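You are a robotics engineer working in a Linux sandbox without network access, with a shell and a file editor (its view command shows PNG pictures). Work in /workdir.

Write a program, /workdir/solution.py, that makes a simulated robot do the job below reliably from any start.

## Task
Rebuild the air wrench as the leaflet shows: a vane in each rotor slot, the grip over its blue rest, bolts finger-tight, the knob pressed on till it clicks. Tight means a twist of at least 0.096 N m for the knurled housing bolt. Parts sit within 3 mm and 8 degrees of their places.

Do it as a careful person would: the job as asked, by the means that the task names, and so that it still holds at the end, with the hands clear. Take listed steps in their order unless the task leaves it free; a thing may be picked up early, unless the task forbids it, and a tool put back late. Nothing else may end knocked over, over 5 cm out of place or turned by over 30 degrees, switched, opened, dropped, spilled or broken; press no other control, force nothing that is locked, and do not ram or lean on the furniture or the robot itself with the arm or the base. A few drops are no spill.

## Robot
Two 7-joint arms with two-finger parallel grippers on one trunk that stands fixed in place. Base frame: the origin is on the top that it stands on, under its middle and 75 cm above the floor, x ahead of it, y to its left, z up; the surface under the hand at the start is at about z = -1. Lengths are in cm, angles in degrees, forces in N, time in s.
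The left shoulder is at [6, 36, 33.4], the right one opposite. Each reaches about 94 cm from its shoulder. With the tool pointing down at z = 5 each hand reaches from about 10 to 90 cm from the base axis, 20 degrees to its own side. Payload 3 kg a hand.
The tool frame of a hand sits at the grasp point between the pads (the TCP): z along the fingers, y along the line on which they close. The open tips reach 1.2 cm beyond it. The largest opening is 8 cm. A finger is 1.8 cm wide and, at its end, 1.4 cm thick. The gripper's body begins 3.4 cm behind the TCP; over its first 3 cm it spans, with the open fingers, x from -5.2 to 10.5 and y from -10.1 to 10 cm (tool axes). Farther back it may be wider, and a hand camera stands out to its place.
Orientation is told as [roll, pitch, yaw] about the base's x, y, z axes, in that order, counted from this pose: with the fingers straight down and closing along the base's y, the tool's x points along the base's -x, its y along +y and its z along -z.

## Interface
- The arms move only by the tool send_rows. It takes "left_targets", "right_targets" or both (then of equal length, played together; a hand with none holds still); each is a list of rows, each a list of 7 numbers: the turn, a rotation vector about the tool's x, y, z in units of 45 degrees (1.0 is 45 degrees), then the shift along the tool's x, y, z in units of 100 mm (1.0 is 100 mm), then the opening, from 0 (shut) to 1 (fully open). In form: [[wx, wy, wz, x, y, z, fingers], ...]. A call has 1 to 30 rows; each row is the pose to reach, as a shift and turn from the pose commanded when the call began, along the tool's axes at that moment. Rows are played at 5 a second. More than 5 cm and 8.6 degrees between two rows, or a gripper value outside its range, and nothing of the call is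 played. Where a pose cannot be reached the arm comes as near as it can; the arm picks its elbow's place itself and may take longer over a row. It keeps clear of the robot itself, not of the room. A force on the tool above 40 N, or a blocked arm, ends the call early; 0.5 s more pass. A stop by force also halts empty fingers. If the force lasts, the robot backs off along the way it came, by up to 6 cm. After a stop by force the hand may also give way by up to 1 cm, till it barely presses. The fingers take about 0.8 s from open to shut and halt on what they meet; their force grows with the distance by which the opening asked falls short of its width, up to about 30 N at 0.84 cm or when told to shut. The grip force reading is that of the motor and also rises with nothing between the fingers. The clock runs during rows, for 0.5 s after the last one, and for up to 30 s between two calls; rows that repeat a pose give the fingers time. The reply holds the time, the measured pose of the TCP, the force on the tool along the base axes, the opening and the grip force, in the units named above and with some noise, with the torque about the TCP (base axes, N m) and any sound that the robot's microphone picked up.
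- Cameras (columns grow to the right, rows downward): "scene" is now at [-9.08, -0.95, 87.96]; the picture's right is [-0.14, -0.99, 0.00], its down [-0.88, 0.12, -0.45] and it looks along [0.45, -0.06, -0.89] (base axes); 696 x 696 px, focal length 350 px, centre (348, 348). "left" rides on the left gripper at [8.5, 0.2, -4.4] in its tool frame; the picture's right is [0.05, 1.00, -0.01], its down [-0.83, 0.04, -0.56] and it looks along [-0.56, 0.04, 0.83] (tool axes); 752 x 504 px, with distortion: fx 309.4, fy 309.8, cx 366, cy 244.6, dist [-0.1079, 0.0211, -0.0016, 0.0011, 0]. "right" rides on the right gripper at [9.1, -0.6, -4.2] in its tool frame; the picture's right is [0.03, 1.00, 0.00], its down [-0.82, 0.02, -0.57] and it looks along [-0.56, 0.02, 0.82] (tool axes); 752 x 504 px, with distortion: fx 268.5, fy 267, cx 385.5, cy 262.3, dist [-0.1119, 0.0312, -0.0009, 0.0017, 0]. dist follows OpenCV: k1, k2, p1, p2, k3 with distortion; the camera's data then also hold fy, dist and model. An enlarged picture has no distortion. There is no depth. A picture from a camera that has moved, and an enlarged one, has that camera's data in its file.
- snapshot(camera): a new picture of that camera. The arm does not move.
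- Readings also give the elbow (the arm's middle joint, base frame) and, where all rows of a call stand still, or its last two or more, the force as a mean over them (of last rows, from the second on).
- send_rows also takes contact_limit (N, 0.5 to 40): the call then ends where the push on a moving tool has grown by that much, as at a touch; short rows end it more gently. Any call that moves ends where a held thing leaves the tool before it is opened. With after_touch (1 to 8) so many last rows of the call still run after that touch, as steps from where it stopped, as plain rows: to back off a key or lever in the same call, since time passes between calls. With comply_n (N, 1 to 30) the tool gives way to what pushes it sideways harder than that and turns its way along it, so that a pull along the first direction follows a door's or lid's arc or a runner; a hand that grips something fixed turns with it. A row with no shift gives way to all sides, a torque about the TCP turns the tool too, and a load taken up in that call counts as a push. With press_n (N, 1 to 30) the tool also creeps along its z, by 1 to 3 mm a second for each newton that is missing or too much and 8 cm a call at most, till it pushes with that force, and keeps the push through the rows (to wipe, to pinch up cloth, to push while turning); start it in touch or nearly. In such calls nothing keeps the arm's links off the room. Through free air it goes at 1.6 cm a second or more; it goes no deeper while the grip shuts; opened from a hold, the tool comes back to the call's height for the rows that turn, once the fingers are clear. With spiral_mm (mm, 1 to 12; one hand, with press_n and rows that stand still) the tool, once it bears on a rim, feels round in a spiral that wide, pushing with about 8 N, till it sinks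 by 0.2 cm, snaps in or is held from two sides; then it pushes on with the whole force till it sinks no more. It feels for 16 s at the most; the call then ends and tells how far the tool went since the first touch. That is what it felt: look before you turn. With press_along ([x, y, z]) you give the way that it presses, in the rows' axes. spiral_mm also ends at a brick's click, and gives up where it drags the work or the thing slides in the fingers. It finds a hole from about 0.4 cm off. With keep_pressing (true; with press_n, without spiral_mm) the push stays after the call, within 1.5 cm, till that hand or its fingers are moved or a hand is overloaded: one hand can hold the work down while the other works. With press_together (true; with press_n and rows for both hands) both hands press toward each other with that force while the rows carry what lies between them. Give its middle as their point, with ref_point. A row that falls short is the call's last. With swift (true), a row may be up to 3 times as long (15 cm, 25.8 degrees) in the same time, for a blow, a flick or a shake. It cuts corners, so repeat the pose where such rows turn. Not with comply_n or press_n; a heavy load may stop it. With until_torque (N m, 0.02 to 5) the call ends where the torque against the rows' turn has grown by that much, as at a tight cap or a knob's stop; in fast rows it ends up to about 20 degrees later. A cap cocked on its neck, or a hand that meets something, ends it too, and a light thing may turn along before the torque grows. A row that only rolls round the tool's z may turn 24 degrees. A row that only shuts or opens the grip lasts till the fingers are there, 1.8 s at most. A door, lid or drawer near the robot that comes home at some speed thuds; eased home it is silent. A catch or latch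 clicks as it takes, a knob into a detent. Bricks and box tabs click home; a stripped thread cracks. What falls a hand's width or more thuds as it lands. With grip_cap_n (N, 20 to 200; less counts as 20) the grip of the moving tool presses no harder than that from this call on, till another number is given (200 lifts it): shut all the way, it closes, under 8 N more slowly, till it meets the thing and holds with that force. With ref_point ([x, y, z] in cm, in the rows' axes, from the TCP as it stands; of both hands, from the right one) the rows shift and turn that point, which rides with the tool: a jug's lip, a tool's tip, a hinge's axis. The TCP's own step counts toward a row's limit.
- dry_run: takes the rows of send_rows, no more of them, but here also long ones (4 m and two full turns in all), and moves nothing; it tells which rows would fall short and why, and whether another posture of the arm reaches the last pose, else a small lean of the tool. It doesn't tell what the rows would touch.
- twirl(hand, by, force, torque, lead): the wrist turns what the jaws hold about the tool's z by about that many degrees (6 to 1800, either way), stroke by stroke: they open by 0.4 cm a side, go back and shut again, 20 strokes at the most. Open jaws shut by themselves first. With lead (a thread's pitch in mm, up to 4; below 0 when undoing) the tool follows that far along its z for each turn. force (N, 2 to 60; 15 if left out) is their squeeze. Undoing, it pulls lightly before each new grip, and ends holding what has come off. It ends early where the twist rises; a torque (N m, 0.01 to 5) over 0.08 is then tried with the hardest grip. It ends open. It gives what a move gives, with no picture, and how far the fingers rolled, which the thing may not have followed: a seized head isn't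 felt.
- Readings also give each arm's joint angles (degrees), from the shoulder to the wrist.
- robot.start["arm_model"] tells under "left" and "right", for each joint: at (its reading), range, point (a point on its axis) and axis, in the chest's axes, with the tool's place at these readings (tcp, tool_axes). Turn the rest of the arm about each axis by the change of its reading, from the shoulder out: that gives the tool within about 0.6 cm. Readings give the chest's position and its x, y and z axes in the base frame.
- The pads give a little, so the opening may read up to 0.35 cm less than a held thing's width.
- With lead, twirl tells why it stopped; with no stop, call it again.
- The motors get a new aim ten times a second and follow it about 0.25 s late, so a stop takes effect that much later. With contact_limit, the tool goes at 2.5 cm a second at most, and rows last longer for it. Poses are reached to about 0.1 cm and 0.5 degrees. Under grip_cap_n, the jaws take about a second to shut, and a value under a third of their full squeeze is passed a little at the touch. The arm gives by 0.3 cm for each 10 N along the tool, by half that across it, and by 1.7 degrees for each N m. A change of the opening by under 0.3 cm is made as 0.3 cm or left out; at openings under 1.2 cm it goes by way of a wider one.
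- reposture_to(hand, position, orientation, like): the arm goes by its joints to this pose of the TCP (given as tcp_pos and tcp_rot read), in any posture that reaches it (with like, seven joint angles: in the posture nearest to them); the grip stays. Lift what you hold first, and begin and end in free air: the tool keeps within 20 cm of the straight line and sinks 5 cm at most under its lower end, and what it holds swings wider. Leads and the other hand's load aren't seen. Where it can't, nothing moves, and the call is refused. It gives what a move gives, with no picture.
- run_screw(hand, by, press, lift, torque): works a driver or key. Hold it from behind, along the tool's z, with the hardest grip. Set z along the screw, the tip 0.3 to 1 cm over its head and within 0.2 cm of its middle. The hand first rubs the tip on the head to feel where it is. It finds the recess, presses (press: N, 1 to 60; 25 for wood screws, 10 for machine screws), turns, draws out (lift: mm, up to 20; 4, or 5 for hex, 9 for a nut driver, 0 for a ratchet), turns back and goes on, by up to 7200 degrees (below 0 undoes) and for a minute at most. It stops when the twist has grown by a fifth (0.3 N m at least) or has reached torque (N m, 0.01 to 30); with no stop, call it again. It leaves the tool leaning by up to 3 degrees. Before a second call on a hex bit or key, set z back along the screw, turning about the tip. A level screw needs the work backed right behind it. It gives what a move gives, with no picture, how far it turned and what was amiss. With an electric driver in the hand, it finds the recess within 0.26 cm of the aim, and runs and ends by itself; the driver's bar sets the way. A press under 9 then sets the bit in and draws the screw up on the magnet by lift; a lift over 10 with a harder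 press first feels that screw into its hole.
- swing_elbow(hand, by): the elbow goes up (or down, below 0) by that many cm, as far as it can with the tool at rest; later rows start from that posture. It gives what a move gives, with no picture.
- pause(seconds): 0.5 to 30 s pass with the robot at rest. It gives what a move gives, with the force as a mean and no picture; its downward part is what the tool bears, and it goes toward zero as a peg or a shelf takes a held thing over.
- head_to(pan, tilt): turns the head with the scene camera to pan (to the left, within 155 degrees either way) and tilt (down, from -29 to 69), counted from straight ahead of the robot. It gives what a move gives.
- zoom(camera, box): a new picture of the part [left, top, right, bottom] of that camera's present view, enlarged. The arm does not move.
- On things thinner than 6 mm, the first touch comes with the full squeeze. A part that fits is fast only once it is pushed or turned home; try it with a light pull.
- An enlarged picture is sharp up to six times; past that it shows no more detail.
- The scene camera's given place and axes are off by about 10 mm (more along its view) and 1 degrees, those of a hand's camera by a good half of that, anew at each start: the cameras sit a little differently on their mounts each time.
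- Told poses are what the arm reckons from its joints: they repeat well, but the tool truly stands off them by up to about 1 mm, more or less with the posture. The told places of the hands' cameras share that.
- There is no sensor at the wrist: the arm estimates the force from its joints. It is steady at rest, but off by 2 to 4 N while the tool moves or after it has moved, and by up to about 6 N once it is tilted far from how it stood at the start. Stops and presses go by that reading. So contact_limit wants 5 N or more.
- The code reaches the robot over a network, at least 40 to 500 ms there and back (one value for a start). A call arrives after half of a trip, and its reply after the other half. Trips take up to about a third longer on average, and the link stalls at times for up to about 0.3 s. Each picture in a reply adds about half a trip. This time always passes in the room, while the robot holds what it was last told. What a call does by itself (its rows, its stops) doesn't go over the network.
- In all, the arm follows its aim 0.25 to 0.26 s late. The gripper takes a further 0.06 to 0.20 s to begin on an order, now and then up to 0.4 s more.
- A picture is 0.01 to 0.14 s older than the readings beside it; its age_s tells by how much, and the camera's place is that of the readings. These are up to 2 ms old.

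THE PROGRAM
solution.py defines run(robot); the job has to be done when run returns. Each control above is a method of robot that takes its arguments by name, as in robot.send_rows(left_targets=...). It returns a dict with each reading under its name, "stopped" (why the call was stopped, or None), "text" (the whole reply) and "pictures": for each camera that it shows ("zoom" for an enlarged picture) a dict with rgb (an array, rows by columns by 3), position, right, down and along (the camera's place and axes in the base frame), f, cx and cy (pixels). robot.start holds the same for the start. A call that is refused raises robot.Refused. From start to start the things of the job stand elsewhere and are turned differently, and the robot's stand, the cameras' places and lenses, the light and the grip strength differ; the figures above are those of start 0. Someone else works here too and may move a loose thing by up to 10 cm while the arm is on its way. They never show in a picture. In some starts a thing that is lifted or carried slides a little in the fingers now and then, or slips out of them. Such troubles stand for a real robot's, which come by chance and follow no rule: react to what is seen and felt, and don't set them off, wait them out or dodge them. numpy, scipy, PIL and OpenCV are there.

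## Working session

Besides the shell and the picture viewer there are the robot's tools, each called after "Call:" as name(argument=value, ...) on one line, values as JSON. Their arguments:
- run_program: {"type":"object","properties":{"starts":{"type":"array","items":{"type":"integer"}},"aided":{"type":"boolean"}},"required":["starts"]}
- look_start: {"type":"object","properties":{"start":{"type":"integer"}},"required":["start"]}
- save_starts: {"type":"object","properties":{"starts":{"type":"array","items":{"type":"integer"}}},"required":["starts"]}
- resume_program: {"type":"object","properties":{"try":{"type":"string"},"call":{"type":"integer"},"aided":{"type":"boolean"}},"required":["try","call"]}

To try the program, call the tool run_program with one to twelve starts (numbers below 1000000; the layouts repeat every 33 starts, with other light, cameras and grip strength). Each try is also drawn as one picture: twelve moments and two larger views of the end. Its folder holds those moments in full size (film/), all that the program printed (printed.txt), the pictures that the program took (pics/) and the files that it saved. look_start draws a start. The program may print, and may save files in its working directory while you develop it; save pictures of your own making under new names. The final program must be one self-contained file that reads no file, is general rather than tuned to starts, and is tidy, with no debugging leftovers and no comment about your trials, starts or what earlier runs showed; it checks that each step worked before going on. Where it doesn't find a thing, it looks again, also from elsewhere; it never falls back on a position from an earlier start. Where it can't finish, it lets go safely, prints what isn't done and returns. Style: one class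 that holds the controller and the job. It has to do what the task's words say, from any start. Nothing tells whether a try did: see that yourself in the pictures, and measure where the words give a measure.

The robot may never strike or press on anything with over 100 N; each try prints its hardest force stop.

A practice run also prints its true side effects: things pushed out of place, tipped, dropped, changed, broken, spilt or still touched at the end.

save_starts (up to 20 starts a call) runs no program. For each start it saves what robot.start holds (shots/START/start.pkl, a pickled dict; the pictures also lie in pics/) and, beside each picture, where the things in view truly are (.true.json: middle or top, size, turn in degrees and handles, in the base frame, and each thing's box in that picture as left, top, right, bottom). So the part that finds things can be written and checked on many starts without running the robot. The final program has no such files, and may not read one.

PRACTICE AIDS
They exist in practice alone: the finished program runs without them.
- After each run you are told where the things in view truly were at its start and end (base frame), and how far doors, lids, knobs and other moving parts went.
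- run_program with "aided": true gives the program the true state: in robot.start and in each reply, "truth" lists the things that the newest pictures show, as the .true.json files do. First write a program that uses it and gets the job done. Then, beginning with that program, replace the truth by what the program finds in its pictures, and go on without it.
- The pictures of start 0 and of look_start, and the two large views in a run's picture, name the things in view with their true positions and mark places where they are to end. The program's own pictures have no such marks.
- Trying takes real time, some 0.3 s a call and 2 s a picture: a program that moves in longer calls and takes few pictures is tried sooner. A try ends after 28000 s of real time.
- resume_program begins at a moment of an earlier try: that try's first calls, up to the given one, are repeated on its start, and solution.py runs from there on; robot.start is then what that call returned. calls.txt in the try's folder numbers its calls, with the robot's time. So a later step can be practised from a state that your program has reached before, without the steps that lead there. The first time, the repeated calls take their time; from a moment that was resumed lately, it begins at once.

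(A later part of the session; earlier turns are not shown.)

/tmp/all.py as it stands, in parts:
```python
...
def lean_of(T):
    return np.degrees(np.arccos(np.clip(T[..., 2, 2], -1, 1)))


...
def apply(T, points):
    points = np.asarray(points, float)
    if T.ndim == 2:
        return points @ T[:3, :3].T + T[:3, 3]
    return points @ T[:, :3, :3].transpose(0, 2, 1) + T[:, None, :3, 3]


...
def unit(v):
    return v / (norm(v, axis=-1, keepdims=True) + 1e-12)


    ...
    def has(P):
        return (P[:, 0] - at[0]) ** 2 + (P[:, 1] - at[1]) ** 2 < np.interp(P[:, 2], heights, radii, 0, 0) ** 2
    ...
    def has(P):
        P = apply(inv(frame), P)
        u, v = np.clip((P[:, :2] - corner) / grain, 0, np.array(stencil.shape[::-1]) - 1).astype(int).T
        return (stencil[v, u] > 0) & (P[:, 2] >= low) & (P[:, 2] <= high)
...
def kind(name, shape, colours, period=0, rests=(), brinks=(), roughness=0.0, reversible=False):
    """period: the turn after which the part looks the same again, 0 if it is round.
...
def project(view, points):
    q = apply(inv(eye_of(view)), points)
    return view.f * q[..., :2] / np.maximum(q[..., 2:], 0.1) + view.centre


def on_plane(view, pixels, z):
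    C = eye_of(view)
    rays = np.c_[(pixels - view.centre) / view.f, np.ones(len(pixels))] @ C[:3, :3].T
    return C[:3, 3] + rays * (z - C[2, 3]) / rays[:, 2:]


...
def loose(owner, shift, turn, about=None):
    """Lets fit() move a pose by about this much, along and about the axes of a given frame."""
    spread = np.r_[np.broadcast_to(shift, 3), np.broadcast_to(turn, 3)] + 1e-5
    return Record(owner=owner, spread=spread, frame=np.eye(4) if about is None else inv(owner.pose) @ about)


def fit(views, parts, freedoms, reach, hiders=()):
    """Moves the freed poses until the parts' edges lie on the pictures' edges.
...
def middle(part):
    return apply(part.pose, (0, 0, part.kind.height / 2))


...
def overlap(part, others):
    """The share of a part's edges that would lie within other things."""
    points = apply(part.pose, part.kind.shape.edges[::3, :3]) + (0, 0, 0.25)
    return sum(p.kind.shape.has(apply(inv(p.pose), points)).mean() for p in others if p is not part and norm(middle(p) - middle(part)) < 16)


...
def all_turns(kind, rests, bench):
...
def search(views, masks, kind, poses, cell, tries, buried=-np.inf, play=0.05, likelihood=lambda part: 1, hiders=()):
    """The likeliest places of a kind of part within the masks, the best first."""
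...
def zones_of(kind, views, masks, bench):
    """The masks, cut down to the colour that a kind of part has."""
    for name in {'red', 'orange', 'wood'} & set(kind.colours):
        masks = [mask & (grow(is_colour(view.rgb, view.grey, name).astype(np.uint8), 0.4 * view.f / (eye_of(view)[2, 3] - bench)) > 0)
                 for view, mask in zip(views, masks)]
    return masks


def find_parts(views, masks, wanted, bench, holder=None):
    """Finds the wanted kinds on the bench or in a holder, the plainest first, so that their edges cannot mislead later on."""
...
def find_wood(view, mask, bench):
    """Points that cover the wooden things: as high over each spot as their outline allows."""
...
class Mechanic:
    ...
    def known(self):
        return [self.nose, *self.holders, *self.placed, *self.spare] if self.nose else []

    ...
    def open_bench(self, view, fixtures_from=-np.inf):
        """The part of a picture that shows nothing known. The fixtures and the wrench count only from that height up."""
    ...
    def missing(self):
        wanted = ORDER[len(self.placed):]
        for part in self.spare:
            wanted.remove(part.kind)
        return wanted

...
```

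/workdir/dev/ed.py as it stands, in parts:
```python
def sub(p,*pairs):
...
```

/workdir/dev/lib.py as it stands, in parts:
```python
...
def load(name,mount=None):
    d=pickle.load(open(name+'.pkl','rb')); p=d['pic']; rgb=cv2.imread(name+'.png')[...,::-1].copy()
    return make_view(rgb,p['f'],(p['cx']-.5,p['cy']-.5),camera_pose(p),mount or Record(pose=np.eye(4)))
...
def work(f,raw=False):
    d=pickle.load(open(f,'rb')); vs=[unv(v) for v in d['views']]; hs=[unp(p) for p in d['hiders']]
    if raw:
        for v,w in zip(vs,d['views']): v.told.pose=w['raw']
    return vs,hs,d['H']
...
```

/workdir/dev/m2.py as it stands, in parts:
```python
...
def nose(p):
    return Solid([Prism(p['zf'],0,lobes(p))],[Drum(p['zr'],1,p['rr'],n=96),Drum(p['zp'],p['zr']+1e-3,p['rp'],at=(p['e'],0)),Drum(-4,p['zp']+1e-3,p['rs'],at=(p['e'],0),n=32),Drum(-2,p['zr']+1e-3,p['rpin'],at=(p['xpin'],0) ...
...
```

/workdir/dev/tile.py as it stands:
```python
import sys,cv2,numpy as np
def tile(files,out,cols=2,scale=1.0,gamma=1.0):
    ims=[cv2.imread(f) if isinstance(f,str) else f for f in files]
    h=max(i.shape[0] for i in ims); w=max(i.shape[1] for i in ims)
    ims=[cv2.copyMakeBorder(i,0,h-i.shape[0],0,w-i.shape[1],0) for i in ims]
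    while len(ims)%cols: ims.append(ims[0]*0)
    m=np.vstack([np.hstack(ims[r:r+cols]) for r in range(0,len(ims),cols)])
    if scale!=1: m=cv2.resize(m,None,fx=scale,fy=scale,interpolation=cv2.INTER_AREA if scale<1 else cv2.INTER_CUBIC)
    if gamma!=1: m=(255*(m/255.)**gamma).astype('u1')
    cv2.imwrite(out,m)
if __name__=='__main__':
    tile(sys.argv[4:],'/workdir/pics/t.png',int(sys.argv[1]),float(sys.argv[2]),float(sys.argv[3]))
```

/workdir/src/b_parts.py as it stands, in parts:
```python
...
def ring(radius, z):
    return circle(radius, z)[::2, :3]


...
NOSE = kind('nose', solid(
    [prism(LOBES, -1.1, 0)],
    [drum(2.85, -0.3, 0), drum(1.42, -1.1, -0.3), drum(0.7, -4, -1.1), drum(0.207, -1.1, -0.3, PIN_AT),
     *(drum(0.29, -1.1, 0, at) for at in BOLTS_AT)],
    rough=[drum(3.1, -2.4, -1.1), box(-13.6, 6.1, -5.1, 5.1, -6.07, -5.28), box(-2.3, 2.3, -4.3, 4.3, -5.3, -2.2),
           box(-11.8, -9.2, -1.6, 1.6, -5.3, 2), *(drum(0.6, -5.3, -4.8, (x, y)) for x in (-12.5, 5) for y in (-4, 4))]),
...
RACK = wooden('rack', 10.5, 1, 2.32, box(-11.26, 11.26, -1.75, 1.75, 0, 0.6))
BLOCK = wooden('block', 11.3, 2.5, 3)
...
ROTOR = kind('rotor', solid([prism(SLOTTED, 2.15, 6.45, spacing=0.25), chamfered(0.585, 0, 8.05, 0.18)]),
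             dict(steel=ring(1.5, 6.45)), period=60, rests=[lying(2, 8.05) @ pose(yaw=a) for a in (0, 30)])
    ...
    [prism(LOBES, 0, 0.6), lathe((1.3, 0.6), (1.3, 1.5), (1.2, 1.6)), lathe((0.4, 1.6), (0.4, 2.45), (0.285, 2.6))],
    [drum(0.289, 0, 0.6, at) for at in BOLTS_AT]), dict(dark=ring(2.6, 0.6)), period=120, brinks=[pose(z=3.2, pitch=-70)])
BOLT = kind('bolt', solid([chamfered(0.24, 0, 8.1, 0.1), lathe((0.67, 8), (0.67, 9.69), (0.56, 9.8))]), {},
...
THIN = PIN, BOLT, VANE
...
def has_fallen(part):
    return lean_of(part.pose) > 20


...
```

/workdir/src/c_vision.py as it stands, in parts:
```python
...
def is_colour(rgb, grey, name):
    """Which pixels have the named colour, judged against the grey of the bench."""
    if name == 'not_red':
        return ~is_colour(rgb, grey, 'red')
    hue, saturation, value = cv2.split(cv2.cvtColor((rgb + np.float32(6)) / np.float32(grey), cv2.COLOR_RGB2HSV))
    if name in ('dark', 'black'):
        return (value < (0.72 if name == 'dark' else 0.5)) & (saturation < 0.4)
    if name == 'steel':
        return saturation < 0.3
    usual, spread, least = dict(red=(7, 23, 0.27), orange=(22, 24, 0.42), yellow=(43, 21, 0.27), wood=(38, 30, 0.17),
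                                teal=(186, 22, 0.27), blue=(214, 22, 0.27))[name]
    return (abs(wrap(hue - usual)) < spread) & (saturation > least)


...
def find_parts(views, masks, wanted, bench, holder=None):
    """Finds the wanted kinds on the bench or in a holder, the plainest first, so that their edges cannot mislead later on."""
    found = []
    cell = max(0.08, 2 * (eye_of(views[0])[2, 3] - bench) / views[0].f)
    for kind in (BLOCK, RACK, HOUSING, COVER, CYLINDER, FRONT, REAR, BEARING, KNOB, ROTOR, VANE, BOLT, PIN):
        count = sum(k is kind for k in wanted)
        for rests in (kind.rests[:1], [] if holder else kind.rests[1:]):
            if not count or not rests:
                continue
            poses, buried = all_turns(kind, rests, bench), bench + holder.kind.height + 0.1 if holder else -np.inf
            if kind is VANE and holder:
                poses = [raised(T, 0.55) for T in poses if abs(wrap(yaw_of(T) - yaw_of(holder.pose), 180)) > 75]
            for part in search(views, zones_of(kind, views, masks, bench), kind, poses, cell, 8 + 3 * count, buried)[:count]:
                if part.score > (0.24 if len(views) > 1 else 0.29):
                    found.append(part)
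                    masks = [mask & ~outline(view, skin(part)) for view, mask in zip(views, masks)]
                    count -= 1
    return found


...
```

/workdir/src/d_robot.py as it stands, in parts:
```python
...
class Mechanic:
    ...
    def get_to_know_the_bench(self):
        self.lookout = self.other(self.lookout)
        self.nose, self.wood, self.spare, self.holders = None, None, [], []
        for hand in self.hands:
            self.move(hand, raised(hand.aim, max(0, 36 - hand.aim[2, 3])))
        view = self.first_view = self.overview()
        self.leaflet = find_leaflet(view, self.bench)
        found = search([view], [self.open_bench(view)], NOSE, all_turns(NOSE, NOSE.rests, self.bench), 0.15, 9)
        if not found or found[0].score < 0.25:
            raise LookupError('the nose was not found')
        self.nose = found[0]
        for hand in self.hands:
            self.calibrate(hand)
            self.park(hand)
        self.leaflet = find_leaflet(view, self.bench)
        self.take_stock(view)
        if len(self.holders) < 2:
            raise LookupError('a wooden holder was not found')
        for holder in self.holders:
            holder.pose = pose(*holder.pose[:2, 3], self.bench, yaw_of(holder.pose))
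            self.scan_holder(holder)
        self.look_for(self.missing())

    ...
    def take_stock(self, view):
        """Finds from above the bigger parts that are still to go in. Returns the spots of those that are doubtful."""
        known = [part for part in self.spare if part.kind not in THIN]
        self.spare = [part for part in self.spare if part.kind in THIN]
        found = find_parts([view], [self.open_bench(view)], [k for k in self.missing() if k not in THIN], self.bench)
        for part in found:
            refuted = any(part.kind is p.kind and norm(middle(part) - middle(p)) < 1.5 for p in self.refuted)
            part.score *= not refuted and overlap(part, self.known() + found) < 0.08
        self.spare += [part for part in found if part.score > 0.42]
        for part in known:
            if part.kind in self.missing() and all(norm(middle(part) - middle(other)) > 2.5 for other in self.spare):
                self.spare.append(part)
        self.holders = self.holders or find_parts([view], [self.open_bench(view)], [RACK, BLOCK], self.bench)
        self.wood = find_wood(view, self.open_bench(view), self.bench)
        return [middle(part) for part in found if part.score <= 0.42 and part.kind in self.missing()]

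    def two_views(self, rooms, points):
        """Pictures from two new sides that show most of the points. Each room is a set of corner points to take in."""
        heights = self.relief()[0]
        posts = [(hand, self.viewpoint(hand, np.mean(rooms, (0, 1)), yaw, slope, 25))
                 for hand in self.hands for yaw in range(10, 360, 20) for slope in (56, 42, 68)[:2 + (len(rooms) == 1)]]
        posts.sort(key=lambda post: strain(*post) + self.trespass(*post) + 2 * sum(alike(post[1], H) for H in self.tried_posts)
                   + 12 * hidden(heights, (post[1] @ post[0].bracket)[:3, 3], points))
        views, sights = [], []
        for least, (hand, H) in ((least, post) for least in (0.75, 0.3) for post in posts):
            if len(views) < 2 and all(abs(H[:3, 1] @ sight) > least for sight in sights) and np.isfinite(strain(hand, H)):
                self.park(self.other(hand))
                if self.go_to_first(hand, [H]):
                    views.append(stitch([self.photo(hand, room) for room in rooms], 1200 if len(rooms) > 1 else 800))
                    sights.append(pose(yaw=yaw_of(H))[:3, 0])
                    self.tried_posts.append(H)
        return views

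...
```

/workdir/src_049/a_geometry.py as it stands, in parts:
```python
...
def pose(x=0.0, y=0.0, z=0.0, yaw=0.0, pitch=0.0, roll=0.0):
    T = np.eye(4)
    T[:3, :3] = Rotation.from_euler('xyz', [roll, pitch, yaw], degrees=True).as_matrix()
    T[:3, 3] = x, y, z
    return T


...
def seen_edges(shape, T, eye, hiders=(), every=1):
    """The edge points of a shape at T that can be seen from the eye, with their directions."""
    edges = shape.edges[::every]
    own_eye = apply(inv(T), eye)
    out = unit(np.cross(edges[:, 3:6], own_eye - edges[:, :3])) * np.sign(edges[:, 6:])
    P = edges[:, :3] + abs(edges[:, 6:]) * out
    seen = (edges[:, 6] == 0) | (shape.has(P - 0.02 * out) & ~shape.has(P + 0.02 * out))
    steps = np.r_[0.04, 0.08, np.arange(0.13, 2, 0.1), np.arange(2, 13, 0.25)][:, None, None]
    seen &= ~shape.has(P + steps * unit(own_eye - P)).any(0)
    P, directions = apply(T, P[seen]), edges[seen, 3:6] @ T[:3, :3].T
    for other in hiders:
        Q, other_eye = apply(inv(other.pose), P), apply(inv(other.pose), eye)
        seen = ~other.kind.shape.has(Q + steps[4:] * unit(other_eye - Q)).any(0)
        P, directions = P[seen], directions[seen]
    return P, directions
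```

```bash
cd /workdir; sed -n 1,43p src/e_job.py; sed -n 229,429p src/e_job.py; sed -n 561,724p src/e_job.py
```

```text
    # ------------------------------------------------------------ planning

    def way_in(self, kind):
        """The poses through which the next part has to come down: from where it meets its first guide to its seat."""
        there = {part.kind.name: part.pose for part in self.placed}
        count = sum(part.kind is kind for part in self.placed)
        nose = self.nose.pose

        def over(T, point, height, yaw=0):
            return pose(*apply(T, point)[:2], nose[2, 3] + height, yaw_of(T) + yaw)

        def keyed(axis, height, to_pin):
            """Turned so that its hole meets the pin, and drawn by that share from the axis toward it."""
            x, y, _ = apply(there['pin'], (0, 0, height + 1.1)) - axis
            return pose(*axis[:2], nose[2, 3] + height, np.degrees(np.arctan2(y, x))) @ pose(to_pin * (np.hypot(x, y) - PIN_AT[0]))

        if kind is FRONT:
            return [keyed(nose[:3, 3], height, to_pin) for height, to_pin in ((5.5, 1), (0.5, 0), (-0.3, 0))]
        if kind is ROTOR:
            past_pin = min(apply(inv(nose) @ there['pin'], (0, 0, 6.6))[0] - 2.5, 0)
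            return [over(nose, (x, 0, 0), height, 30) for x, height in ((past_pin, 3.4), (0, 1.2), (0, -1.6))]
        if kind is CYLINDER:
            axis = apply(there['rotor'], (0, 0, 6.45)) + 0.05 * nose[:3, 0]
            return [keyed(axis, 5.5, 1), keyed(axis, 4.85, 0), raised(nose, 0.5)]
        if kind is REAR:
            axis = apply(there['rotor'], (0, 0, 7.5))
            return [keyed(axis, 6.45, 0), keyed(axis, 5.6, 0.5), keyed(axis, 4.9, 0.3)]
        if kind is VANE:
            slot = there['rotor'] @ pose(yaw=60 * count)
            out = (0.862 + 2.27 + apply(inv(slot) @ there['cylinder'], (-0.22, 0, 4.4))[0]) / 2
            return [over(slot, (out, 0, 6.45), 4.9), over(slot, (out, 0, 4.3), 0.5)]
        if kind is HOUSING:
            return [pose(*there['rear plate'][:2, 3], nose[2, 3] + z, yaw_of(nose)) for z in (5.8, 4.5)] + [raised(nose, 0.8), nose]
        if kind is BOLT:
            return [over(T, (*BOLTS_AT[count], 0), z) for T, z in ((there['cover'], 7.2), (nose, 1), (nose, -0.3))]
        T, point, heights, yaw = {
            'pin': (nose, (*PIN_AT, 0), (-0.3, -1.1), 0),
            'bearing': (there.get('rear plate', nose), (0, 0, 0), (6.5, 5.7) if count else (-0.3, -1.1), 0),
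            'cover': (there.get('housing'), (0, 0, 6.6), (6.7, 6.6), 0),
            'knob': (there.get('cover'), (0, 0, 2.6), (9.2, 8.2), 0)}[kind.name]
        return [over(T, point, height, yaw) for height in heights]

    def landmarks(self):
        """What can still be seen of the wrench."""
        names = [part.kind.name for part in self.placed]
        first = names.index('housing') if 'housing' in names else 0
        hidden = [VANE, PIN] if 'rear plate' in names else []
        return [self.nose] + [part for k, part in enumerate(self.placed)
                              if k >= first and part.kind not in hidden and (k or 'front plate' not in names)]

    def follow_pin(self):
        """Once the cylinder hides the pin, the pin is taken to run through its hole."""
        there = {part.kind.name: part for part in self.placed}
        if 'cylinder' in there:
            foot = apply(self.nose.pose, (*PIN_AT, -1.1))
            along = unit(apply(there['cylinder'].pose, (*PIN_AT, 4.4)) - foot)
            there['pin'].pose = twist(foot, np.degrees(np.cross((0, 0, 1), along)))

    def look_at_work(self, hand, part):
        """Pictures of a part at the wrench from both hands, each trued on the wrench itself."""
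        self.follow_pin()
        marks = self.landmarks()
        hiders = [*marks, part, *self.hand_parts(hand)]
        points = np.vstack([apply(p.pose, p.kind.shape.edges[::5, :3]) for p in (*marks, part)])
        views = [self.photo(h, points) for h in (hand, self.other(hand))]
        H = views[0].told.pose @ inv(hand.bracket)
        play = [loose(p, (0.02, 0.02, 0) if p.kind is not PIN else 0, (0.3, 0.3, 1) if p.kind in (*THIN, ROTOR) else (0, 0, 0.3))
                for p in marks[1:]]
        fit(views, marks, [*(loose(view.told, 0.08, 0.05) for view in views), *play], 0.25, hiders)
        return views, hiders, H

    def measure_load(self, hand, afresh=False):
        """Finds how the part lies in the hand, and tells whether it has stayed as it was."""
        self.check_grip(hand)
        load, part = hand.load, hand.load.part
        part.pose, part.buried = self.measured(hand) @ load.pose, -np.inf
        views, hiders, H = self.look_at_work(hand, part)
        part.pose, pinch = H @ load.pose, H @ pose(*apply(load.pose, load.grip.at))
        starts = [pinch @ pose(x, 0, z, pitch=turn) @ inv(pinch) @ part.pose for x, z, turn in SLIDES]
        roll, yaw = ((1, 0) if load.grip.width < 0.3 else (2, 2)) if afresh else (0.1, 0.1)
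        free = loose(part, (0.3, 0.1 if afresh else 0.01, 0.3), (roll, 4, yaw), pinch)
        fit(views, [part], [loose(part, 0.012, 0.1, pinch)], 0.1, hiders)
        unmoved = part.pose
        fit(views, [part], [loose(part, 0.04, 0.4, pinch)], 0.1, hiders)
        support = part.support
        best_fit(views, part, starts, free, hiders)
        corners = part.kind.shape.edges[:, :3] * (part.kind.period > 0, part.kind.period > 0, 1)
        slid = part.support > support + 0.12 and norm(apply(unmoved, corners) - apply(part.pose, corners), axis=1).max() > 0.25
        if not slid and not afresh:
            part.pose, part.support = unmoved, support
        load.pose = inv(H) @ part.pose
        return not slid

    def show(self, hand, H):
        """Brings a part over the wrench and measures it. A thin one is turned so that the cameras see it from two sides."""
        pivot = pose(*(H @ hand.load.pose)[:3, 3])
        poses = [pivot @ pose(yaw=a) @ inv(pivot) @ H for a in ((0, 25, -25, 50, -50) if hand.load.part.kind in THIN else (0,))]
        poses.sort(key=lambda T: strain(hand, T) + 8 * (T[:2, 0] @ polar(1, 110 * hand.side)) ** 4 + norm(T - H) / 2)
        if not any(self.travel(hand, T) for T in poses):
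            raise LookupError(f'the arm did not get to the wrench with the {hand.load.part.kind.name}')
        self.watch(self.other(hand))
        self.measure_load(hand, afresh=True)

    def insert(self, way):
        """Lines the part up over its guide, lowers it by touch and lets it go."""
        hand, kind = way.hand, way.hand.load.part.kind
        lift, force = way.lift + 0.3 * (kind is VANE), 25 if kind is PIN else 10 if kind in (HOUSING, KNOB) else 6
        wiggles = () if kind in (PIN, VANE) else WIGGLES

        def hand_at(stage, height=0.0):
            return raised(self.way_in(kind)[stage], height) @ way.spin @ inv(hand.load.pose)

        def level(goal):
            return raised(hand.aim, goal[2, 3] - hand.aim[2, 3])

        def line_up(offset):
            for allowed in (0.04, 0.06, 0.09):
                tip = apply(self.way_in(kind)[0], (*PIN_AT, 0) if kind in (FRONT, CYLINDER) else (0, 0, 0))
                self.steady(hand, offset @ hand_at(0, 0.4), tip)
                if not self.measure_load(hand):
                    return False
                if miss(self.measured(hand), offset @ hand_at(0, 0.4), tip) < allowed:
                    break
            return True

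        def lower():
            end = hand_at(-1, lift)
            entered = max(hand_at(0, -0.4), end, key=lambda H: H[2, 3])
            short = self.push(hand, level(entered), 10 if kind is PIN else 6 if kind is BEARING else 4, 0.15, wiggles * (kind is BEARING))
            if short > 0.25 or entered is end or not self.measure_load(hand):
                return
            end = hand_at(-1, lift)
            for goal in [hand_at(stage) for stage in range(1, len(self.way_in(kind)) - 1)] + [end]:
                if end[2, 3] <= goal[2, 3] and self.push(hand, goal, force, 0.3, wiggles) > 0.2:
                    return

        for offset in [np.eye(4)] * 2 + [pose(*polar(0.07, a)) for a in (0, 180, 90, 270)]:
            self.show(hand, hand_at(0, 3.2))
            if norm(turn_of(inv(hand.aim) @ hand_at(0))) > 5:
                self.move(hand, hand_at(0, 3.2))
            if line_up(offset):
                lower()
            self.check_grip(hand)
            if self.measured(hand)[2, 3] < hand_at(-1, max(kind.drop, lift + (0.18 if kind is BEARING else 0.3)))[2, 3]:
                return self.let_go(hand)
            self.balked = kind is not PIN
            self.move(hand, level(hand_at(0, 1)), pace=0.5)
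        raise LookupError(f'the {kind.name} does not go in')

    def on_the_wrench(self, part):
        x, y, z = middle(part) - self.nose.pose[:3, 3]
        return np.hypot(x, y) < 4 and z > -1

    def let_go(self, hand):
        part, opening = hand.load.part, hand.load.grip.opening
        part.pose = self.measured(hand) @ hand.load.pose
        if self.on_the_wrench(part):
            self.at_seat = part
        self.move(hand, hand.aim, gap=opening)
        hand.load = None
        reached = self.reading[hand.name + '_finger_gap']
        if reached < opening - 0.3:
            self.move(hand, hand.aim, gap=reached)
        self.move(hand, raised(hand.aim, 2), pace=1)
        self.move(hand, raised(hand.aim, 4), gap=opening + 2 * (part is self.at_seat))

    def press(self, hand, part, seat, force):
        """Presses a part toward its seat with the tips of the shut fingers, where it stands highest."""
        points = apply(part.pose, ring(part.kind.rim, part.kind.height)[::2 if part.kind.rim else 99])
        top = seat[2, 3] + part.kind.height
        poses = np.array([pose(x, y, z + 1.2, yaw_of(hand.aim) + a) for x, y, z in points for a in range(0, 360, 30)])
        costs = self.awkwardness(raised(poses, top + 1.2 - poses[:, 2, 3]), self.relief([part]), 0.2, 0)[0][int(hand is self.hands[1])]
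        costs += norm((poses - hand.aim)[:, :3, 0], axis=1) - 20 * poses[:, 2, 3]
        H = poses[costs.argmin()]
        if np.isfinite(costs.min()) and self.travel(hand, raised(H, 4), gap=0):
            self.move(hand, raised(H, 0.5), pace=2)
            self.push(hand, raised(H, top + 1.2 - H[2, 3]), force, 0.25, WIGGLES * (part.kind not in (*THIN, KNOB)), beyond=0.4)
            self.move(hand, raised(H, 5), pace=2)
            self.move(hand, hand.aim, gap=5)

    def measure_seated(self, hand, part, seat):
        """Looks at a part that was let go, and tells whether it sits in its seat."""
        kind, released = part.kind, part.pose
        part.pose = seat
        views, hiders, _ = self.look_at_work(hand, part)
        if kind is VANE:
            return self.measure_vane(views, hiders, part)
        starts = [raised(seat, height) for height in np.arange(0, max(released[2, 3] - seat[2, 3], 0) + 0.6, 0.4)]
        best_fit(views, part, starts, loose(part, (0, 0, 0.2), 0.7) if kind in (PIN, BOLT) else loose(part, 0.2, 3), hiders)
        if part.support < 0.2 or colour_share(views[:1], kind, part.pose) < 0.05:
            self.lose(part, 'is not at its seat')
        x, y, z = middle(part) - middle(make_part(kind, seat))
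        seated = np.hypot(x, y) < 0.45 and z < 0.16 and lean_of(part.pose) < (6 if kind in (KNOB, PIN) else 3)
        if seated and kind not in (*THIN, ROTOR):
            part.pose = pose(*middle(part)[:2], seat[2, 3], yaw_of(part.pose))
        return seated

    def measure_vane(self, views, hiders, vane):
        """A vane in its seat shows only by its colour, in the slot's mouth and neither above nor beside it."""
        seat = vane.pose
        mouth, above, beside = ([coloured(view, apply(seat, lattice(np.arange(-4, 5) / 10, y, z)), 'orange') for view in views]
                                for y, z in ((np.arange(-3, 4) / 15, 4.3), ((-0.1, 0.1), 5.1), ((-0.55, 0.55), 4.4)))
        if min(above) > 0.45:
            best_fit(views, vane, [raised(seat, height) for height in np.arange(0.8, 4, 0.4)], loose(vane, 0.1, 3), hiders)
            if vane.support > 0.3 and colour_share(views, VANE, vane.pose) > 0.7:
                return False
        vane.pose = seat
        if max(mouth) < 0.2 or min(beside) > 0.45:
            self.lose(vane, 'is not in its slot')
        return True

    def pinch(self, T, opening, gap=0):
        """Closes the fingers of the handier hand about a pose at the wrench, and lifts them off again. Returns that hand."""
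        pinches = [(hand, T @ pose(yaw=yaw)) for hand in self.hands for yaw in (0, 180)]
        hand, H = min(pinches, key=lambda pinch: strain(*pinch) + (pinch[0].post is not None))
        self.watch(self.other(hand))
        if self.travel(hand, raised(H, 5), gap=opening) and self.move(hand, H, pace=0.5, contact_limit=TOUCH):
            self.steady(hand, H, H[:3, 3])
            self.move(hand, hand.aim, gap=gap)
        self.move(hand, hand.aim, gap=opening)
        self.move(hand, raised(hand.aim, 7), pace=1)
        return hand

    def right_pin(self):
        """Pinches the pin upright, in case it has been pushed over. With the rotor in, one finger has to pass the shaft."""
        nose, pin = self.nose.pose, self.placed[ORDER.index(PIN)]
        middle_x, gap = (0, 2 * PIN_AT[0] + 0.3) if self.placed[-1].kind is ROTOR else (PIN_AT[0], 0)
        self.pinch(nose @ pose(2.9, 0, 6.2), 5)
        hand = self.pinch(nose @ pose(middle_x, 0, 6.2, 90), 8, gap)
        pin.pose = nose @ pose(*PIN_AT, -1.1)
        views, hiders, _ = self.look_at_work(hand, pin)
        fit(views, [pin], [loose(pin, 0, 1)], 0.3, hiders)

    def square_up(self):
        """Pinches the cylinder and the rear plate into line, so that the housing can pass over them."""
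        cylinder, rear = (next(p for p in self.placed if p.kind is kind) for kind in (CYLINDER, REAR))
        for _ in range(3):
            if norm((apply(cylinder.pose, (0, 0, 4.4)) - rear.pose[:3, 3])[:2]) < 0.06:
                return
            hand = self.pinch(raised(self.nose.pose, 5.1), 7.2)
            views, hiders, _ = self.look_at_work(hand, rear)
            fit(views, [cylinder], [loose(cylinder, (0.3, 0.3, 0), 0)], 0.4, hiders)

    def fetch(self, kind):
        """Takes up a part of this kind, if need be after moving it or its neighbours."""
        self.look_for([kind], all_over=True)
        path = self.way_in(kind)
        for _ in range(4):
            parts = sorted((p for p in self.spare if p.kind is kind), key=lambda p: norm(middle(p) - path[0][:3, 3]))
            for part in parts[:1] if self.on_the_wrench(parts[0]) else parts:
                if has_fallen(part) and len(self.tried_ways) > 3:
                    self.tried_ways = []
                    self.drag_out(part)
                way = self.pick_up(part, path)
                if way:
                    return way
            near = sorted((p for p in self.spare if p.buried < self.bench), key=lambda p: norm(middle(p) - middle(parts[0])))
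            near = [p for p in near if norm(middle(p) - middle(parts[0])) < 20]
            helpful = [p for p in near if self.can_be_taken(parts[0], [p])] or near * self.can_be_taken(parts[0], near)
            if not any(self.set_aside(p) for p in helpful):
                self.drag_out(parts[0])
                if not any(self.set_aside(p) for p in near):
                    break
        self.refuted.append(parts[0])
        self.lose(parts[0], 'cannot be taken')

    # ------------------------------------------------------------ the job

    def drive_home(self, hand, part):
        """Presses a part at its seat as far as it needs it. Tells whether it sits."""
        kind = part.kind
        press_fit = kind in (PIN, KNOB) or not self.placed
        for force in (26, 32, 36) if press_fit else (0, 14, 24, 32):
            if force:
                self.press(hand, part, self.way_in(kind)[-1], force)
            if self.measure_seated(hand, part, self.way_in(kind)[-1]) and (self.clicked or kind is not KNOB):
                self.spare = [p for p in self.spare if p is not part]
                self.placed.append(part)
                return True
        return False

    def second_look(self, part):
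        """Looks again, from another side, at a part that was last known at its seat. Tells whether it sits."""
        seat = self.way_in(part.kind)[-1]
        hand = min(self.hands, key=lambda hand: norm(hand.shoulder - seat[:3, 3]))
        self.watch(self.other(hand))
        yaws = wrist_state(hand, seat)[2] + self.parking + np.array([0, -40, 40, -80])
        self.go_to_first(hand, [self.viewpoint(hand, apply(seat, (0, 0, part.kind.height)), yaw, 56, 17) for yaw in yaws])
        self.measure_seated(hand, part, seat)
        if part.kind in self.missing():
            self.spare.append(part)
        return lean_of(part.pose) < 12 and self.drive_home(hand, part)

    def install(self, kind):
        part, self.at_seat = self.at_seat, None
        if part and self.second_look(part):
            return
        if kind is HOUSING:
            self.square_up()
        if kind in (FRONT, ROTOR, CYLINDER) and self.balked and not any(map(self.on_the_wrench, self.spare)):
            self.right_pin()
        self.balked = False
        way = self.fetch(kind)
        hand, part, self.clicked = way.hand, way.hand.load.part, False
        self.insert(way)
        if not self.drive_home(hand, part):
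            raise LookupError(f'the {kind.name} does not sit right')
        self.at_seat = None

    def reach_round(self, hand, H):
        if not self.travel(hand, raised(H, 3), gap=2.4) or not self.move(hand, H, pace=0.5, contact_limit=TOUCH):
            raise LookupError('the fingers did not get to the bolt')
        self.steady(hand, H, H[:3, 3])

    def run_down(self, hand, H):
        """Twirls a bolt until it turns hard. Tells whether nothing else got in the way."""
        for _ in range(7):
            self.reach_round(hand, H)
            self.reading = self.robot.twirl(hand=hand.name, by=600, force=15, lead=BOLT_LEAD)
            hand.aim, hand.gap = self.measured(hand), 2.4
            if self.reading['stopped']:
                return 'too hard' in self.reading['stopped']
        return True

    def snug(self, hand, H):
        """Turns a bolt on with the hardest grip. Tells whether it has twice borne the twist."""
        self.reach_round(hand, H)
        stops = 0
        for torque in np.linspace(*BOLT_TWISTS, 8):
            self.move(hand, H @ pose(yaw=25))
            self.move(hand, hand.aim, gap=0)
            self.send(hand, [H @ pose(yaw=a) for a in range(23, -26, -2)], until_torque=float(torque))
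            stops += 'torque' in (self.reading['stopped'] or '')
            self.move(hand, hand.aim, gap=2.4)
            if stops == 2:
                return True
        return False

    def tighten(self, bolt):
        """Runs a bolt down, with the fingers above the cover's hub, and then makes it tight with a deep grip."""
        head, cover_top = apply(bolt.pose, (0, 0, 8.9)), self.nose.pose[2, 3] + 7.2
        x, y, _ = head - self.nose.pose[:3, 3]
        pinches = [(hand, pose(*head[:2], cover_top + 1.45, np.degrees(np.arctan2(y, x)) + a)) for hand in self.hands for a in (0, 180)]
        hand, deep = min(pinches, key=lambda pinch: 4 * strain(*pinch) + (pinch[0].post is not None)
                         + 2 * sum(way.hand is pinch[0] and alike(way.pick, pinch[1]) for way in self.tried_ways))
        self.tried_ways.append(Record(hand=hand, pick=deep))
        self.watch(self.other(hand))
        tight = self.run_down(hand, raised(deep, 1)) and self.snug(hand, deep)
        self.move(hand, raised(hand.aim, 3), raised(deep, 6), pace=1.5)
        if not self.measure_seated(hand, bolt, pose(*head[:2], cover_top - 8)) or not tight:
            raise LookupError('a bolt is not tight')
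        self.tight.append(bolt)

    def withdraw(self):
        """Empties the hands, lifts them clear and parks them in an easy posture."""
        for hand in self.hands:
            hand.aim = self.measured(hand)
            if hand.load:
                self.park(self.other(hand))
                H, taken = hand.load.home @ inv(hand.load.pose), hand.load.taken
                self.set_down(hand, taken if abs(H - taken)[2].max() < 0.2 else H)
            elif hand.post is None:
                self.move(hand, raised(hand.aim, 5), pace=1)
        for hand in sorted(self.hands, key=lambda hand: hand.post is None):
            self.park(hand, unwind=True)

    def persist(self, step, *arguments):
        """Tries a step again and again, each time from a fresh posture and in another way."""
        self.tried_ways, troubles = [], []
        for self.parking in PARKING:
            try:
                if troubles:
                    self.withdraw()
                if troubles and self.holders:
                    self.take_stock(self.overview())
                return step(*arguments)
            except (LookupError, ValueError, cv2.error, self.robot.Refused) as trouble:
                troubles.append(trouble)
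        raise RuntimeError(troubles[-1])

    def work(self):
        if self.nose is None:
            self.persist(self.get_to_know_the_bench)
        for kind in ORDER[len(self.placed):]:
            if not self.placed or kind is HOUSING:
                self.persist(self.make_room)
            for bolt in self.placed[-3:] if kind is KNOB else []:
                self.persist(self.tighten, bolt)
            self.persist(self.install, kind)
        for hand in self.hands:
            self.park(hand)

    def give_up(self, trouble):
        steps = [f'fit the {kind.name}' for kind in ORDER[len(self.placed):]] + ['tighten a bolt'] * (3 - len(self.tight))
        print(f'Stopped: {trouble}. Not done: {", ".join(steps) or "park the arms"}.')
        try:
            self.persist(self.withdraw)
        except RuntimeError as second_trouble:
            print(f'The arms are not parked: {second_trouble}.')


def run(robot):
    mechanic = Mechanic(robot)
    try:
        mechanic.work()
    except RuntimeError as trouble:
        mechanic.give_up(trouble)
```

```bash
cd /workdir/dev; export OMP_NUM_THREADS=1; cp -r ../src ../src_052; sed -n 75,204p ../src/c_vision.py
```

```text
def edge_profiles(view, P, directions, reach, by_colour):
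    """Looks across each model edge and rates the picture's edges that lie within reach of it."""
    C = eye_of(view)
    uv = project(view, P)
    inside = ((uv > 4) & (uv < np.array(view.rgb.shape[1::-1]) - 5)).all(1)
    if inside.sum() < 3:
        return None
    P, uv = P[inside], uv[inside]
    scale = view.f / ((P - C[:3, 3]) @ C[:3, 2])
    along = (project(view, P + 0.01 * directions[inside]) - uv) / 0.01
    length = np.minimum(norm(along, axis=1) / scale, 1)
    along = unit(along)
    across = along[:, ::-1] * (-1, 1)
    span = max(reach * scale.mean(), 2.0)
    step = max(0.25, span / 60)
    offsets = np.arange(-span - 7, span + 7, step)
    pixels = uv[:, None] + across[:, None] * offsets[:, None]
    strips = np.array([sample(view.tone, pixels + k * along[:, None], cv2.INTER_CUBIC) for k in range(-2, 3)])
    if by_colour:
        grey = unit(np.sqrt(view.grey))
        strips = 0.7 * (strips - (strips @ grey)[..., None] * grey)
    sharp, soft = (norm(gaussian_filter1d(strips.mean(0), blur / step, axis=1, order=1, mode='nearest'), axis=2) / step
                   for blur in (0.9, 3))
    slope = 1.6 * np.maximum(sharp - soft, 0)
    askew = norm(gaussian_filter1d(strips[3:].sum(0) - strips[:2].sum(0), 0.9 / step, axis=1), axis=2) / 6
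    rating = slope ** 2 / (slope ** 2 + 12 * askew ** 2 + 9)
    rating[:, 1:-1] *= (sharp[:, 1:-1] > sharp[:, :-2]) & (sharp[:, 1:-1] >= sharp[:, 2:])
    rating[:, abs(offsets) > span + 3] = 0
    best = np.argsort(-rating, axis=1)[:, :8]
    pull = np.c_[across, -(across * (uv - view.centre)).sum(1) / view.f] * scale[:, None] @ C[:3, :3].T
    return Record(points=P, pull=pull, offsets=offsets[best], rating=np.take_along_axis(rating, best, 1),
                  length=length, span=np.full(len(P), span))


def loose(owner, shift, turn, about=None):
    """Lets fit() move a pose by about this much, along and about the axes of a given frame."""
    spread = np.r_[np.broadcast_to(shift, 3), np.broadcast_to(turn, 3)] + 1e-5
    return Record(owner=owner, spread=spread, frame=np.eye(4) if about is None else inv(owner.pose) @ about)


def fit(views, parts, freedoms, reach, hiders=()):
    """Moves the freed poses until the parts' edges lie on the pictures' edges.

    Leaves with each part its support: the share of its edges that is borne out, in all and by each picture.
    """
    stiffness = np.concatenate([f.spread for f in freedoms]) ** -2.0
    moved = np.zeros(len(stiffness))
    edges = {}
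    for span in [*np.geomspace(reach, 0.03, max(2, int(np.log2(reach / 0.03)) + 1)), 0.03]:
        strips, rows, owners = [], [], []
        for part in parts:
            part.support, part.supports = 0.0, np.zeros(len(views))
        for number, view in enumerate(views):
            C = eye_of(view)
            for index, part in enumerate(parts):
                if (id(view), index) not in edges or any(f.owner is part for f in freedoms):
                    others = [h for h in hiders if h is not part]
                    edges[id(view), index] = seen_edges(part.kind.shape, part.pose, C[:3, 3], others)
                P, directions = edges[id(view), index]
                bare = P[:, 2] > part.buried
                strip = edge_profiles(view, P[bare], directions[bare], max(span, part.kind.roughness),
                                      by_colour=part.kind is VANE and span > 0.11)
                if strip is None:
                    continue
                J = np.zeros((len(strip.points), len(stiffness)))
                for k, f in enumerate(freedoms):
                    if any(f.owner is o for o in (part, view.told, view.mount)):
                        W = (C if f.owner is view.mount else f.owner.pose) @ f.frame
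                        lever = np.radians(np.cross(strip.points - W[:3, 3], strip.pull))
                        sign = 1 if f.owner is part else -1
                        J[:, 6 * k:6 * k + 6] = sign * np.c_[strip.pull @ W[:3, :3], lever @ W[:3, :3]]
                strips.append(strip)
                rows.append(J)
                owners.append(np.full(len(J), index * len(views) + number))
        if not strips:
            return
        J, owners = np.vstack(rows), np.concatenate(owners)
        offsets, rating, length, spans = (np.concatenate([getattr(s, k) for s in strips])
                                          for k in ('offsets', 'rating', 'length', 'span'))
        step = np.zeros(len(stiffness))
        for narrowing in np.geomspace(0.7, 0.17, 20):
            width = np.maximum(spans * narrowing, 0.8)
            gaps = offsets - (J @ step)[:, None]
            odds = rating * np.exp(-0.5 * (gaps / width[:, None]) ** 2)
            total = odds.sum(1)
            weight = length * total / (total + 0.3) / (1 + width ** 2)
            gaps = (odds * gaps).sum(1) / (total + 1e-9)
            step += np.linalg.solve(J.T @ (J * weight[:, None]) + np.diag(stiffness),
                                    J.T @ (weight * gaps) - stiffness * (moved + step))
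        moved += step
        for f, s in zip(freedoms, step.reshape(-1, 6)):
            f.owner.pose = f.owner.pose @ f.frame @ twist(s[:3], s[3:]) @ inv(f.frame)
        borne, shown = (np.bincount(owners, w, len(parts) * len(views)).reshape(len(parts), -1)
                        for w in (length * odds.max(1), length))
        for part, some, all_ in zip(parts, borne, shown):
            part.support, part.supports = some.sum() / (all_.sum() + 3), some / (all_ + 3)


def best_fit(views, part, starts, freedom, hiders):
    """Fits a part from several starts, and from more of them the less the pictures bear it out."""
    best = 0.0, part.pose
    for count, part.pose in enumerate(starts):
        fit(views, [part], [freedom], 0.4, hiders)
        best = max(best, (part.support + 0.05 * (count == 0), part.pose), key=lambda b: b[0])
        if count >= 4 and best[0] > 0.5 - 0.003 * count:
            break
    part.pose = best[1]
    fit(views, [part], [freedom], 0.1, hiders)
    if part.kind in KEYED and lean_of(part.pose) < 45:
        best = part.support, part.pose
        find_turn(views, part)
        fit(views, [part], [freedom], 0.1, hiders)
        part.support, part.pose = max(best, (part.support - 0.005, part.pose), key=lambda b: b[0])


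def find_turn(views, part):
    """Turns a round part about its axis to where its holes or slots show, and notes how clearly they do."""
    P, directions = seen_edges(part.kind.shape, np.eye(4), np.array([0, 0, 60.0]))
    telling = abs((unit(P * (1, 1, 0)) * directions).sum(1)) > 0.3
    telling &= P[:, 2] > P[telling, 2].max() - 0.05
    turns = np.array([part.pose @ pose(yaw=a) for a in np.arange(-part.kind.period / 2, part.kind.period / 2, 0.5)])
    P, Q = apply(turns, P[telling]), apply(turns, P[telling] + 0.01 * directions[telling])
    scores = []
    for view in views:
        uv = project(view, P)
        across = unit(project(view, Q) - uv)[..., ::-1] * (-1, 1)
        across *= max(1.0, 0.04 * view.f / norm(eye_of(view)[:3, 3] - part.pose[:3, 3]))
        tone = cv2.GaussianBlur(view.tone, (0, 0), 1)
        contrast = norm(sample(tone, uv + across) - sample(tone, uv - across), axis=2)
        scores.append((contrast / (contrast + 15)).mean(1))
```

```bash
cd /workdir/dev; export OMP_NUM_THREADS=1; cat > t57.py <<'E'
import lib
from lib import *
old=lib.seen_edges
def new(shape, T, eye, hiders=(), every=1):
    edges = shape.edges[::every]
    own_eye = apply(inv(T), eye)
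    aside = np.cross(edges[:, 3:6], own_eye - edges[:, :3])
    out = unit(np.sign(edges[:, 6:]) * aside + np.cross(unit(aside), edges[:, 3:6]) * (abs(edges[:, 6:]) + 1e-6))
    P = edges[:, :3] + abs(edges[:, 6:]) * out
    seen = (edges[:, 6] == 0) | (shape.has(P - 0.02 * out) & ~shape.has(P + 0.02 * out))
    steps = np.r_[0.04, 0.08, np.arange(0.13, 2, 0.1), np.arange(2, 13, 0.25)][:, None, None]
    seen &= ~shape.has(P + steps * unit(own_eye - P)).any(0)
    P, directions = apply(T, P[seen]), edges[seen, 3:6] @ T[:3, :3].T
    for other in hiders:
        Q, other_eye = apply(inv(other.pose), P), apply(inv(other.pose), eye)
        seen = ~other.kind.shape.has(Q + steps[4:] * unit(other_eye - Q)).any(0)
        P, directions = P[seen], directions[seen]
    return P, directions
import collections
res=collections.defaultdict(list)
for R in sys.argv[1:]:
    for f in sorted(glob.glob(f'/workdir/runs/{R}/w*.pkl')):
        d=pickle.load(open(f,'rb'))
        if d['hiders'][-4]['kind'] in ('vane','pin','housing'): continue
        vs,hs,H=work(f); p=hs[-4]; T=p.pose; r=[]
        for fn in (old,new):
            lib.seen_edges=fn; p.pose=T; fit(vs,[p],[loose(p,.2,3)],.3,hs); fit(vs,[p],[loose(p,.2,3)],.1,hs); r.append((p.pose,p.support))
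        e=inv(r[0][0])@r[1][0]
        res[p.kind.name].append((r[0][1],r[1][1],norm(e[:3,3]),lean_of(e)))
for k,v in res.items(): v=np.array(v); print(k,len(v),'mean',v.mean(0).round(3),'min',v.min(0)[:2].round(2),'max',v.max(0)[2:].round(2))
E
time python3 t57.py 049_start21 049_start24 049_start25
```

```text
bearing 24 mean [0.701 0.7   0.002 0.133] min [0.22 0.23] max [0.03 2.97]
front plate 13 mean [0.786 0.784 0.002 0.009] min [0.73 0.72] max [0.01 0.02]
rotor 12 mean [0.481 0.489 0.003 0.02 ] min [0.46 0.47] max [0.01 0.05]
cylinder 14 mean [0.71  0.713 0.007 0.045] min [0.64 0.65] max [0.02 0.15]
rear plate 14 mean [0.716 0.711 0.002 0.018] min [0.6  0.58] max [0.01 0.05]
cover 9 mean [0.576 0.575 0.001 0.007] min [0.49 0.49] max [0.   0.01]
bolt 46 mean [0.578 0.57  0.013 0.09 ] min [0.37 0.38] max [0.08 0.42]
knob 12 mean [0.48  0.504 0.01  0.146] min [0.43 0.47] max [0.02 0.29]
real	1m1.861s
user	1m0.499s
sys	0m0.299s
```

```bash
cd /workdir/dev; export OMP_NUM_THREADS=1; cat > e26.py <<'E'
from ed import sub
sub('a', """    out = unit(np.cross(edges[:, 3:6], own_eye - edges[:, :3])) * np.sign(edges[:, 6:])
""", """    aside = np.cross(edges[:, 3:6], own_eye - edges[:, :3])
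    out = unit(aside + edges[:, 6:] * np.cross(unit(aside), edges[:, 3:6])) * np.sign(edges[:, 6:])
""")
sub('c', """    if name in ('dark', 'black'):
        return (value < (0.72 if name == 'dark' else 0.5)) & (saturation < 0.4)
""", """    if name in ('dim', 'dark', 'black'):
        return (value < dict(dim=0.93, dark=0.72, black=0.5)[name]) & (saturation < 0.4)
""", """            for part in search(views, zones_of(kind, views, masks, bench), kind, poses, cell, 8 + 3 * count, buried)[:count]:
""", """            tries = 3 * count + (8 if rests[0] is kind.rests[0] else 24)
            for part in search(views, zones_of(kind, views, masks, bench), kind, poses, cell, tries, buried)[:count]:
""")
sub('b', "dict(dark=ring(2.6, 0.6)), period=120", "dict(dim=ring(2.6, 0.6)), period=120")
sub('d', ("""        found = find_parts([view], [self.open_bench(view)], [k for k in self.missing() if k not in THIN]""", "    def two_views"),
"""        self.holders = self.holders or find_parts([view], [self.open_bench(view)], [RACK, BLOCK], self.bench)
        found = find_parts([view], [self.open_bench(view, 1)], [k for k in self.missing() if k not in THIN], self.bench)
        for part in found:
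            if NOSE.shape.has(apply(inv(self.nose.pose), [(*middle(part)[:2], self.bench + 0.4)]))[0]:
                lifted = on_plane(view, project(view, middle(part)[None]), middle(part)[2] + 0.8)[0]
                part.pose = pose(*lifted - middle(part)) @ part.pose
            refuted = any(part.kind is p.kind and norm(middle(part) - middle(p)) < 1.5 for p in self.refuted)
            part.score *= not refuted and overlap(part, self.known() + found) < 0.08
            part.score *= 0.75 if has_fallen(part) and part.kind is not ROTOR else 1
        self.spare += [part for part in found if part.score > 0.33]
        for part in known:
            if part.kind in self.missing() and all(norm(middle(part) - middle(other)) > 2.5 for other in self.spare):
                self.spare.append(part)
        self.wood = find_wood(view, self.open_bench(view), self.bench)
        return [middle(part) for part in found if part.score <= 0.33 and part.kind in self.missing()]

""", "all_turns(NOSE, NOSE.rests, self.bench), 0.15, 9)", "all_turns(NOSE, NOSE.rests, self.bench), 0.15, 9, play=0.9)")
E
python3 e26.py; grep -n "def unit" -A2 ../src/a_geometry.py; grep -n "def has_fallen" -A3 ../src/b_parts.py; sed -i '/^COVER.colours/d; s/COVER.colours\[.steel.\]/COVER.colours["dim"]/' t56.py
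(python3 t56.py 59 22 2 17 12 0 20 > /tmp/a & python3 t56.py 11 3 15 23 7 9 > /tmp/b; wait); cat /tmp/a /tmp/b; grep -n "TROUBLE\|calibr" ../runs/052_start17/log.txt
```

```text
76:def unit(v):
77-    return v / (norm(v, axis=-1, keepdims=True) + 1e-12)
78-
168:def has_fallen(part):
169-    return lean_of(part.pose) > 20
170-
171-
59 0.66/0.66  cov 0.41<0.06  cyl 0.61<0.04,0.25  fro 0.60<0.00  rea 0.70<0.08,0.14  bea 0.61/0.54<0.05  kno 0.58<0.00,0.26  rot 0.39<0.11,0.28  val 0.12  !!bearing 19.0  !!knob 8.6
22 0.80/0.48  cov 0.41<0.06  cyl 0.71<0.04,0.49  fro 0.70<0.09  rea 0.62<0.07,0.12  bea 0.57/0.52<0.04  kno 0.43<0.00,0.12  rot 0.44<0.07,0.26  val 0.11  !!knob 7.6
2 0.77/0.71  cov 0.48<0.06  cyl 0.67<0.04,0.00  fro 0.64<0.05  rea 0.71<0.08,0.14  bea 0.68/0.66<0.06  kno 0.38<0.18,0.47  rot 0.51<0.10,0.12  val 0.09  !!rotor 8.6
17 0.79/0.59  cov 0.41<0.06  cyl 0.63<0.05,0.27  fro 0.58<0.15  rea 0.62<0.09,0.10  bea 0.61/0.53<0.11  kno 0.47<0.00,0.10  rot 0.45<0.19,0.30  val 0.11
12 0.80/0.69  cov 0.60<0.00  cyl 0.70<0.05,0.52  fro 0.72<0.00  rea 0.76<0.06,0.12  bea 0.66/0.64<0.05  kno 0.50<0.00,0.00  rot 0.55<0.06,0.00  val 0.65
0 0.76/0.66  cov 0.45<0.05  cyl 0.61<0.05,0.50  fro 0.56<0.12  rea 0.61<0.08,0.16  bea 0.50/0.49<0.04  kno 0.54<0.00,0.10  rot 0.56<0.10,0.23  val 0.56
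20 0.73/0.66  cov 0.50<0.09  cyl 0.41<0.07,0.39  fro 0.74<0.15  rea 0.76<0.08,0.18  bea 0.75/0.67<0.07  kno 0.56<0.00,0.07  rot 0.57<0.08,0.32  val 0.10  !!cylinder 8.1  !!knob 11.5
11 0.78/0.57  cov 0.60<0.10  cyl 0.73<0.06,0.40  fro 0.78<0.10  rea 0.73<0.12,0.14  bea 0.71/0.69<0.05  kno 0.45<0.19,0.49  rot 0.58<0.06,0.23  val 0.78
3 0.70/0.60  cov 0.38<0.07  cyl 0.55<0.07,0.29  fro 0.51<0.12  rea 0.57<0.07,0.10  bea 0.54/0.46<0.00  kno 0.55<0.00,0.04  rot 0.56<0.06,0.28  val 0.15
15 0.60/0.71  cov 0.49<0.08  cyl 0.64<0.06,0.23  fro 0.74<0.00  rea 0.69<0.09,0.15  bea 0.67/0.60<0.05  kno 0.56<0.00,0.16  rot 0.41<0.14,0.27  val 0.08
23 0.77/0.54  cov 0.43<0.00  cyl 0.60<0.07,0.44  fro 0.65<0.00  rea 0.62<0.00,0.11  bea 0.61/0.53<0.05  kno 0.38<0.00,0.49  rot 0.39<0.06,0.16  val 0.12  !!knob 9.0
7 0.78/0.58  cov 0.49<0.07  cyl 0.69<0.09,0.50  fro 0.68<0.18  rea 0.66<0.09,0.17  bea 0.62/0.60<0.07  kno 0.41<0.00,0.13  rot 0.40<0.12,0.29  val 0.14
9 0.65/0.64  cov 0.46<0.00  cyl 0.60<0.10,0.56  fro 0.63<0.00  rea 0.66<0.00,0.11  bea 0.56/0.49<0.06  kno 0.44<0.00,0.30  rot 0.46<0.06,0.19  val 0.09
1:[28 27s] TROUBLE LookupError('the nose was not found')
4:[83 101s] calibrated right (-0.80,-0.16,2.05|0.5,-0.1,-0.4) nose (35.682,0.312,5.182|y-93.8 l0.0) 0.78
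5:[105 141s] calibrated left (-0.41,0.20,-0.19|-0.0,-0.3,0.4) nose (35.590,0.219,5.220|y-94.1 l0.0) 0.75
```

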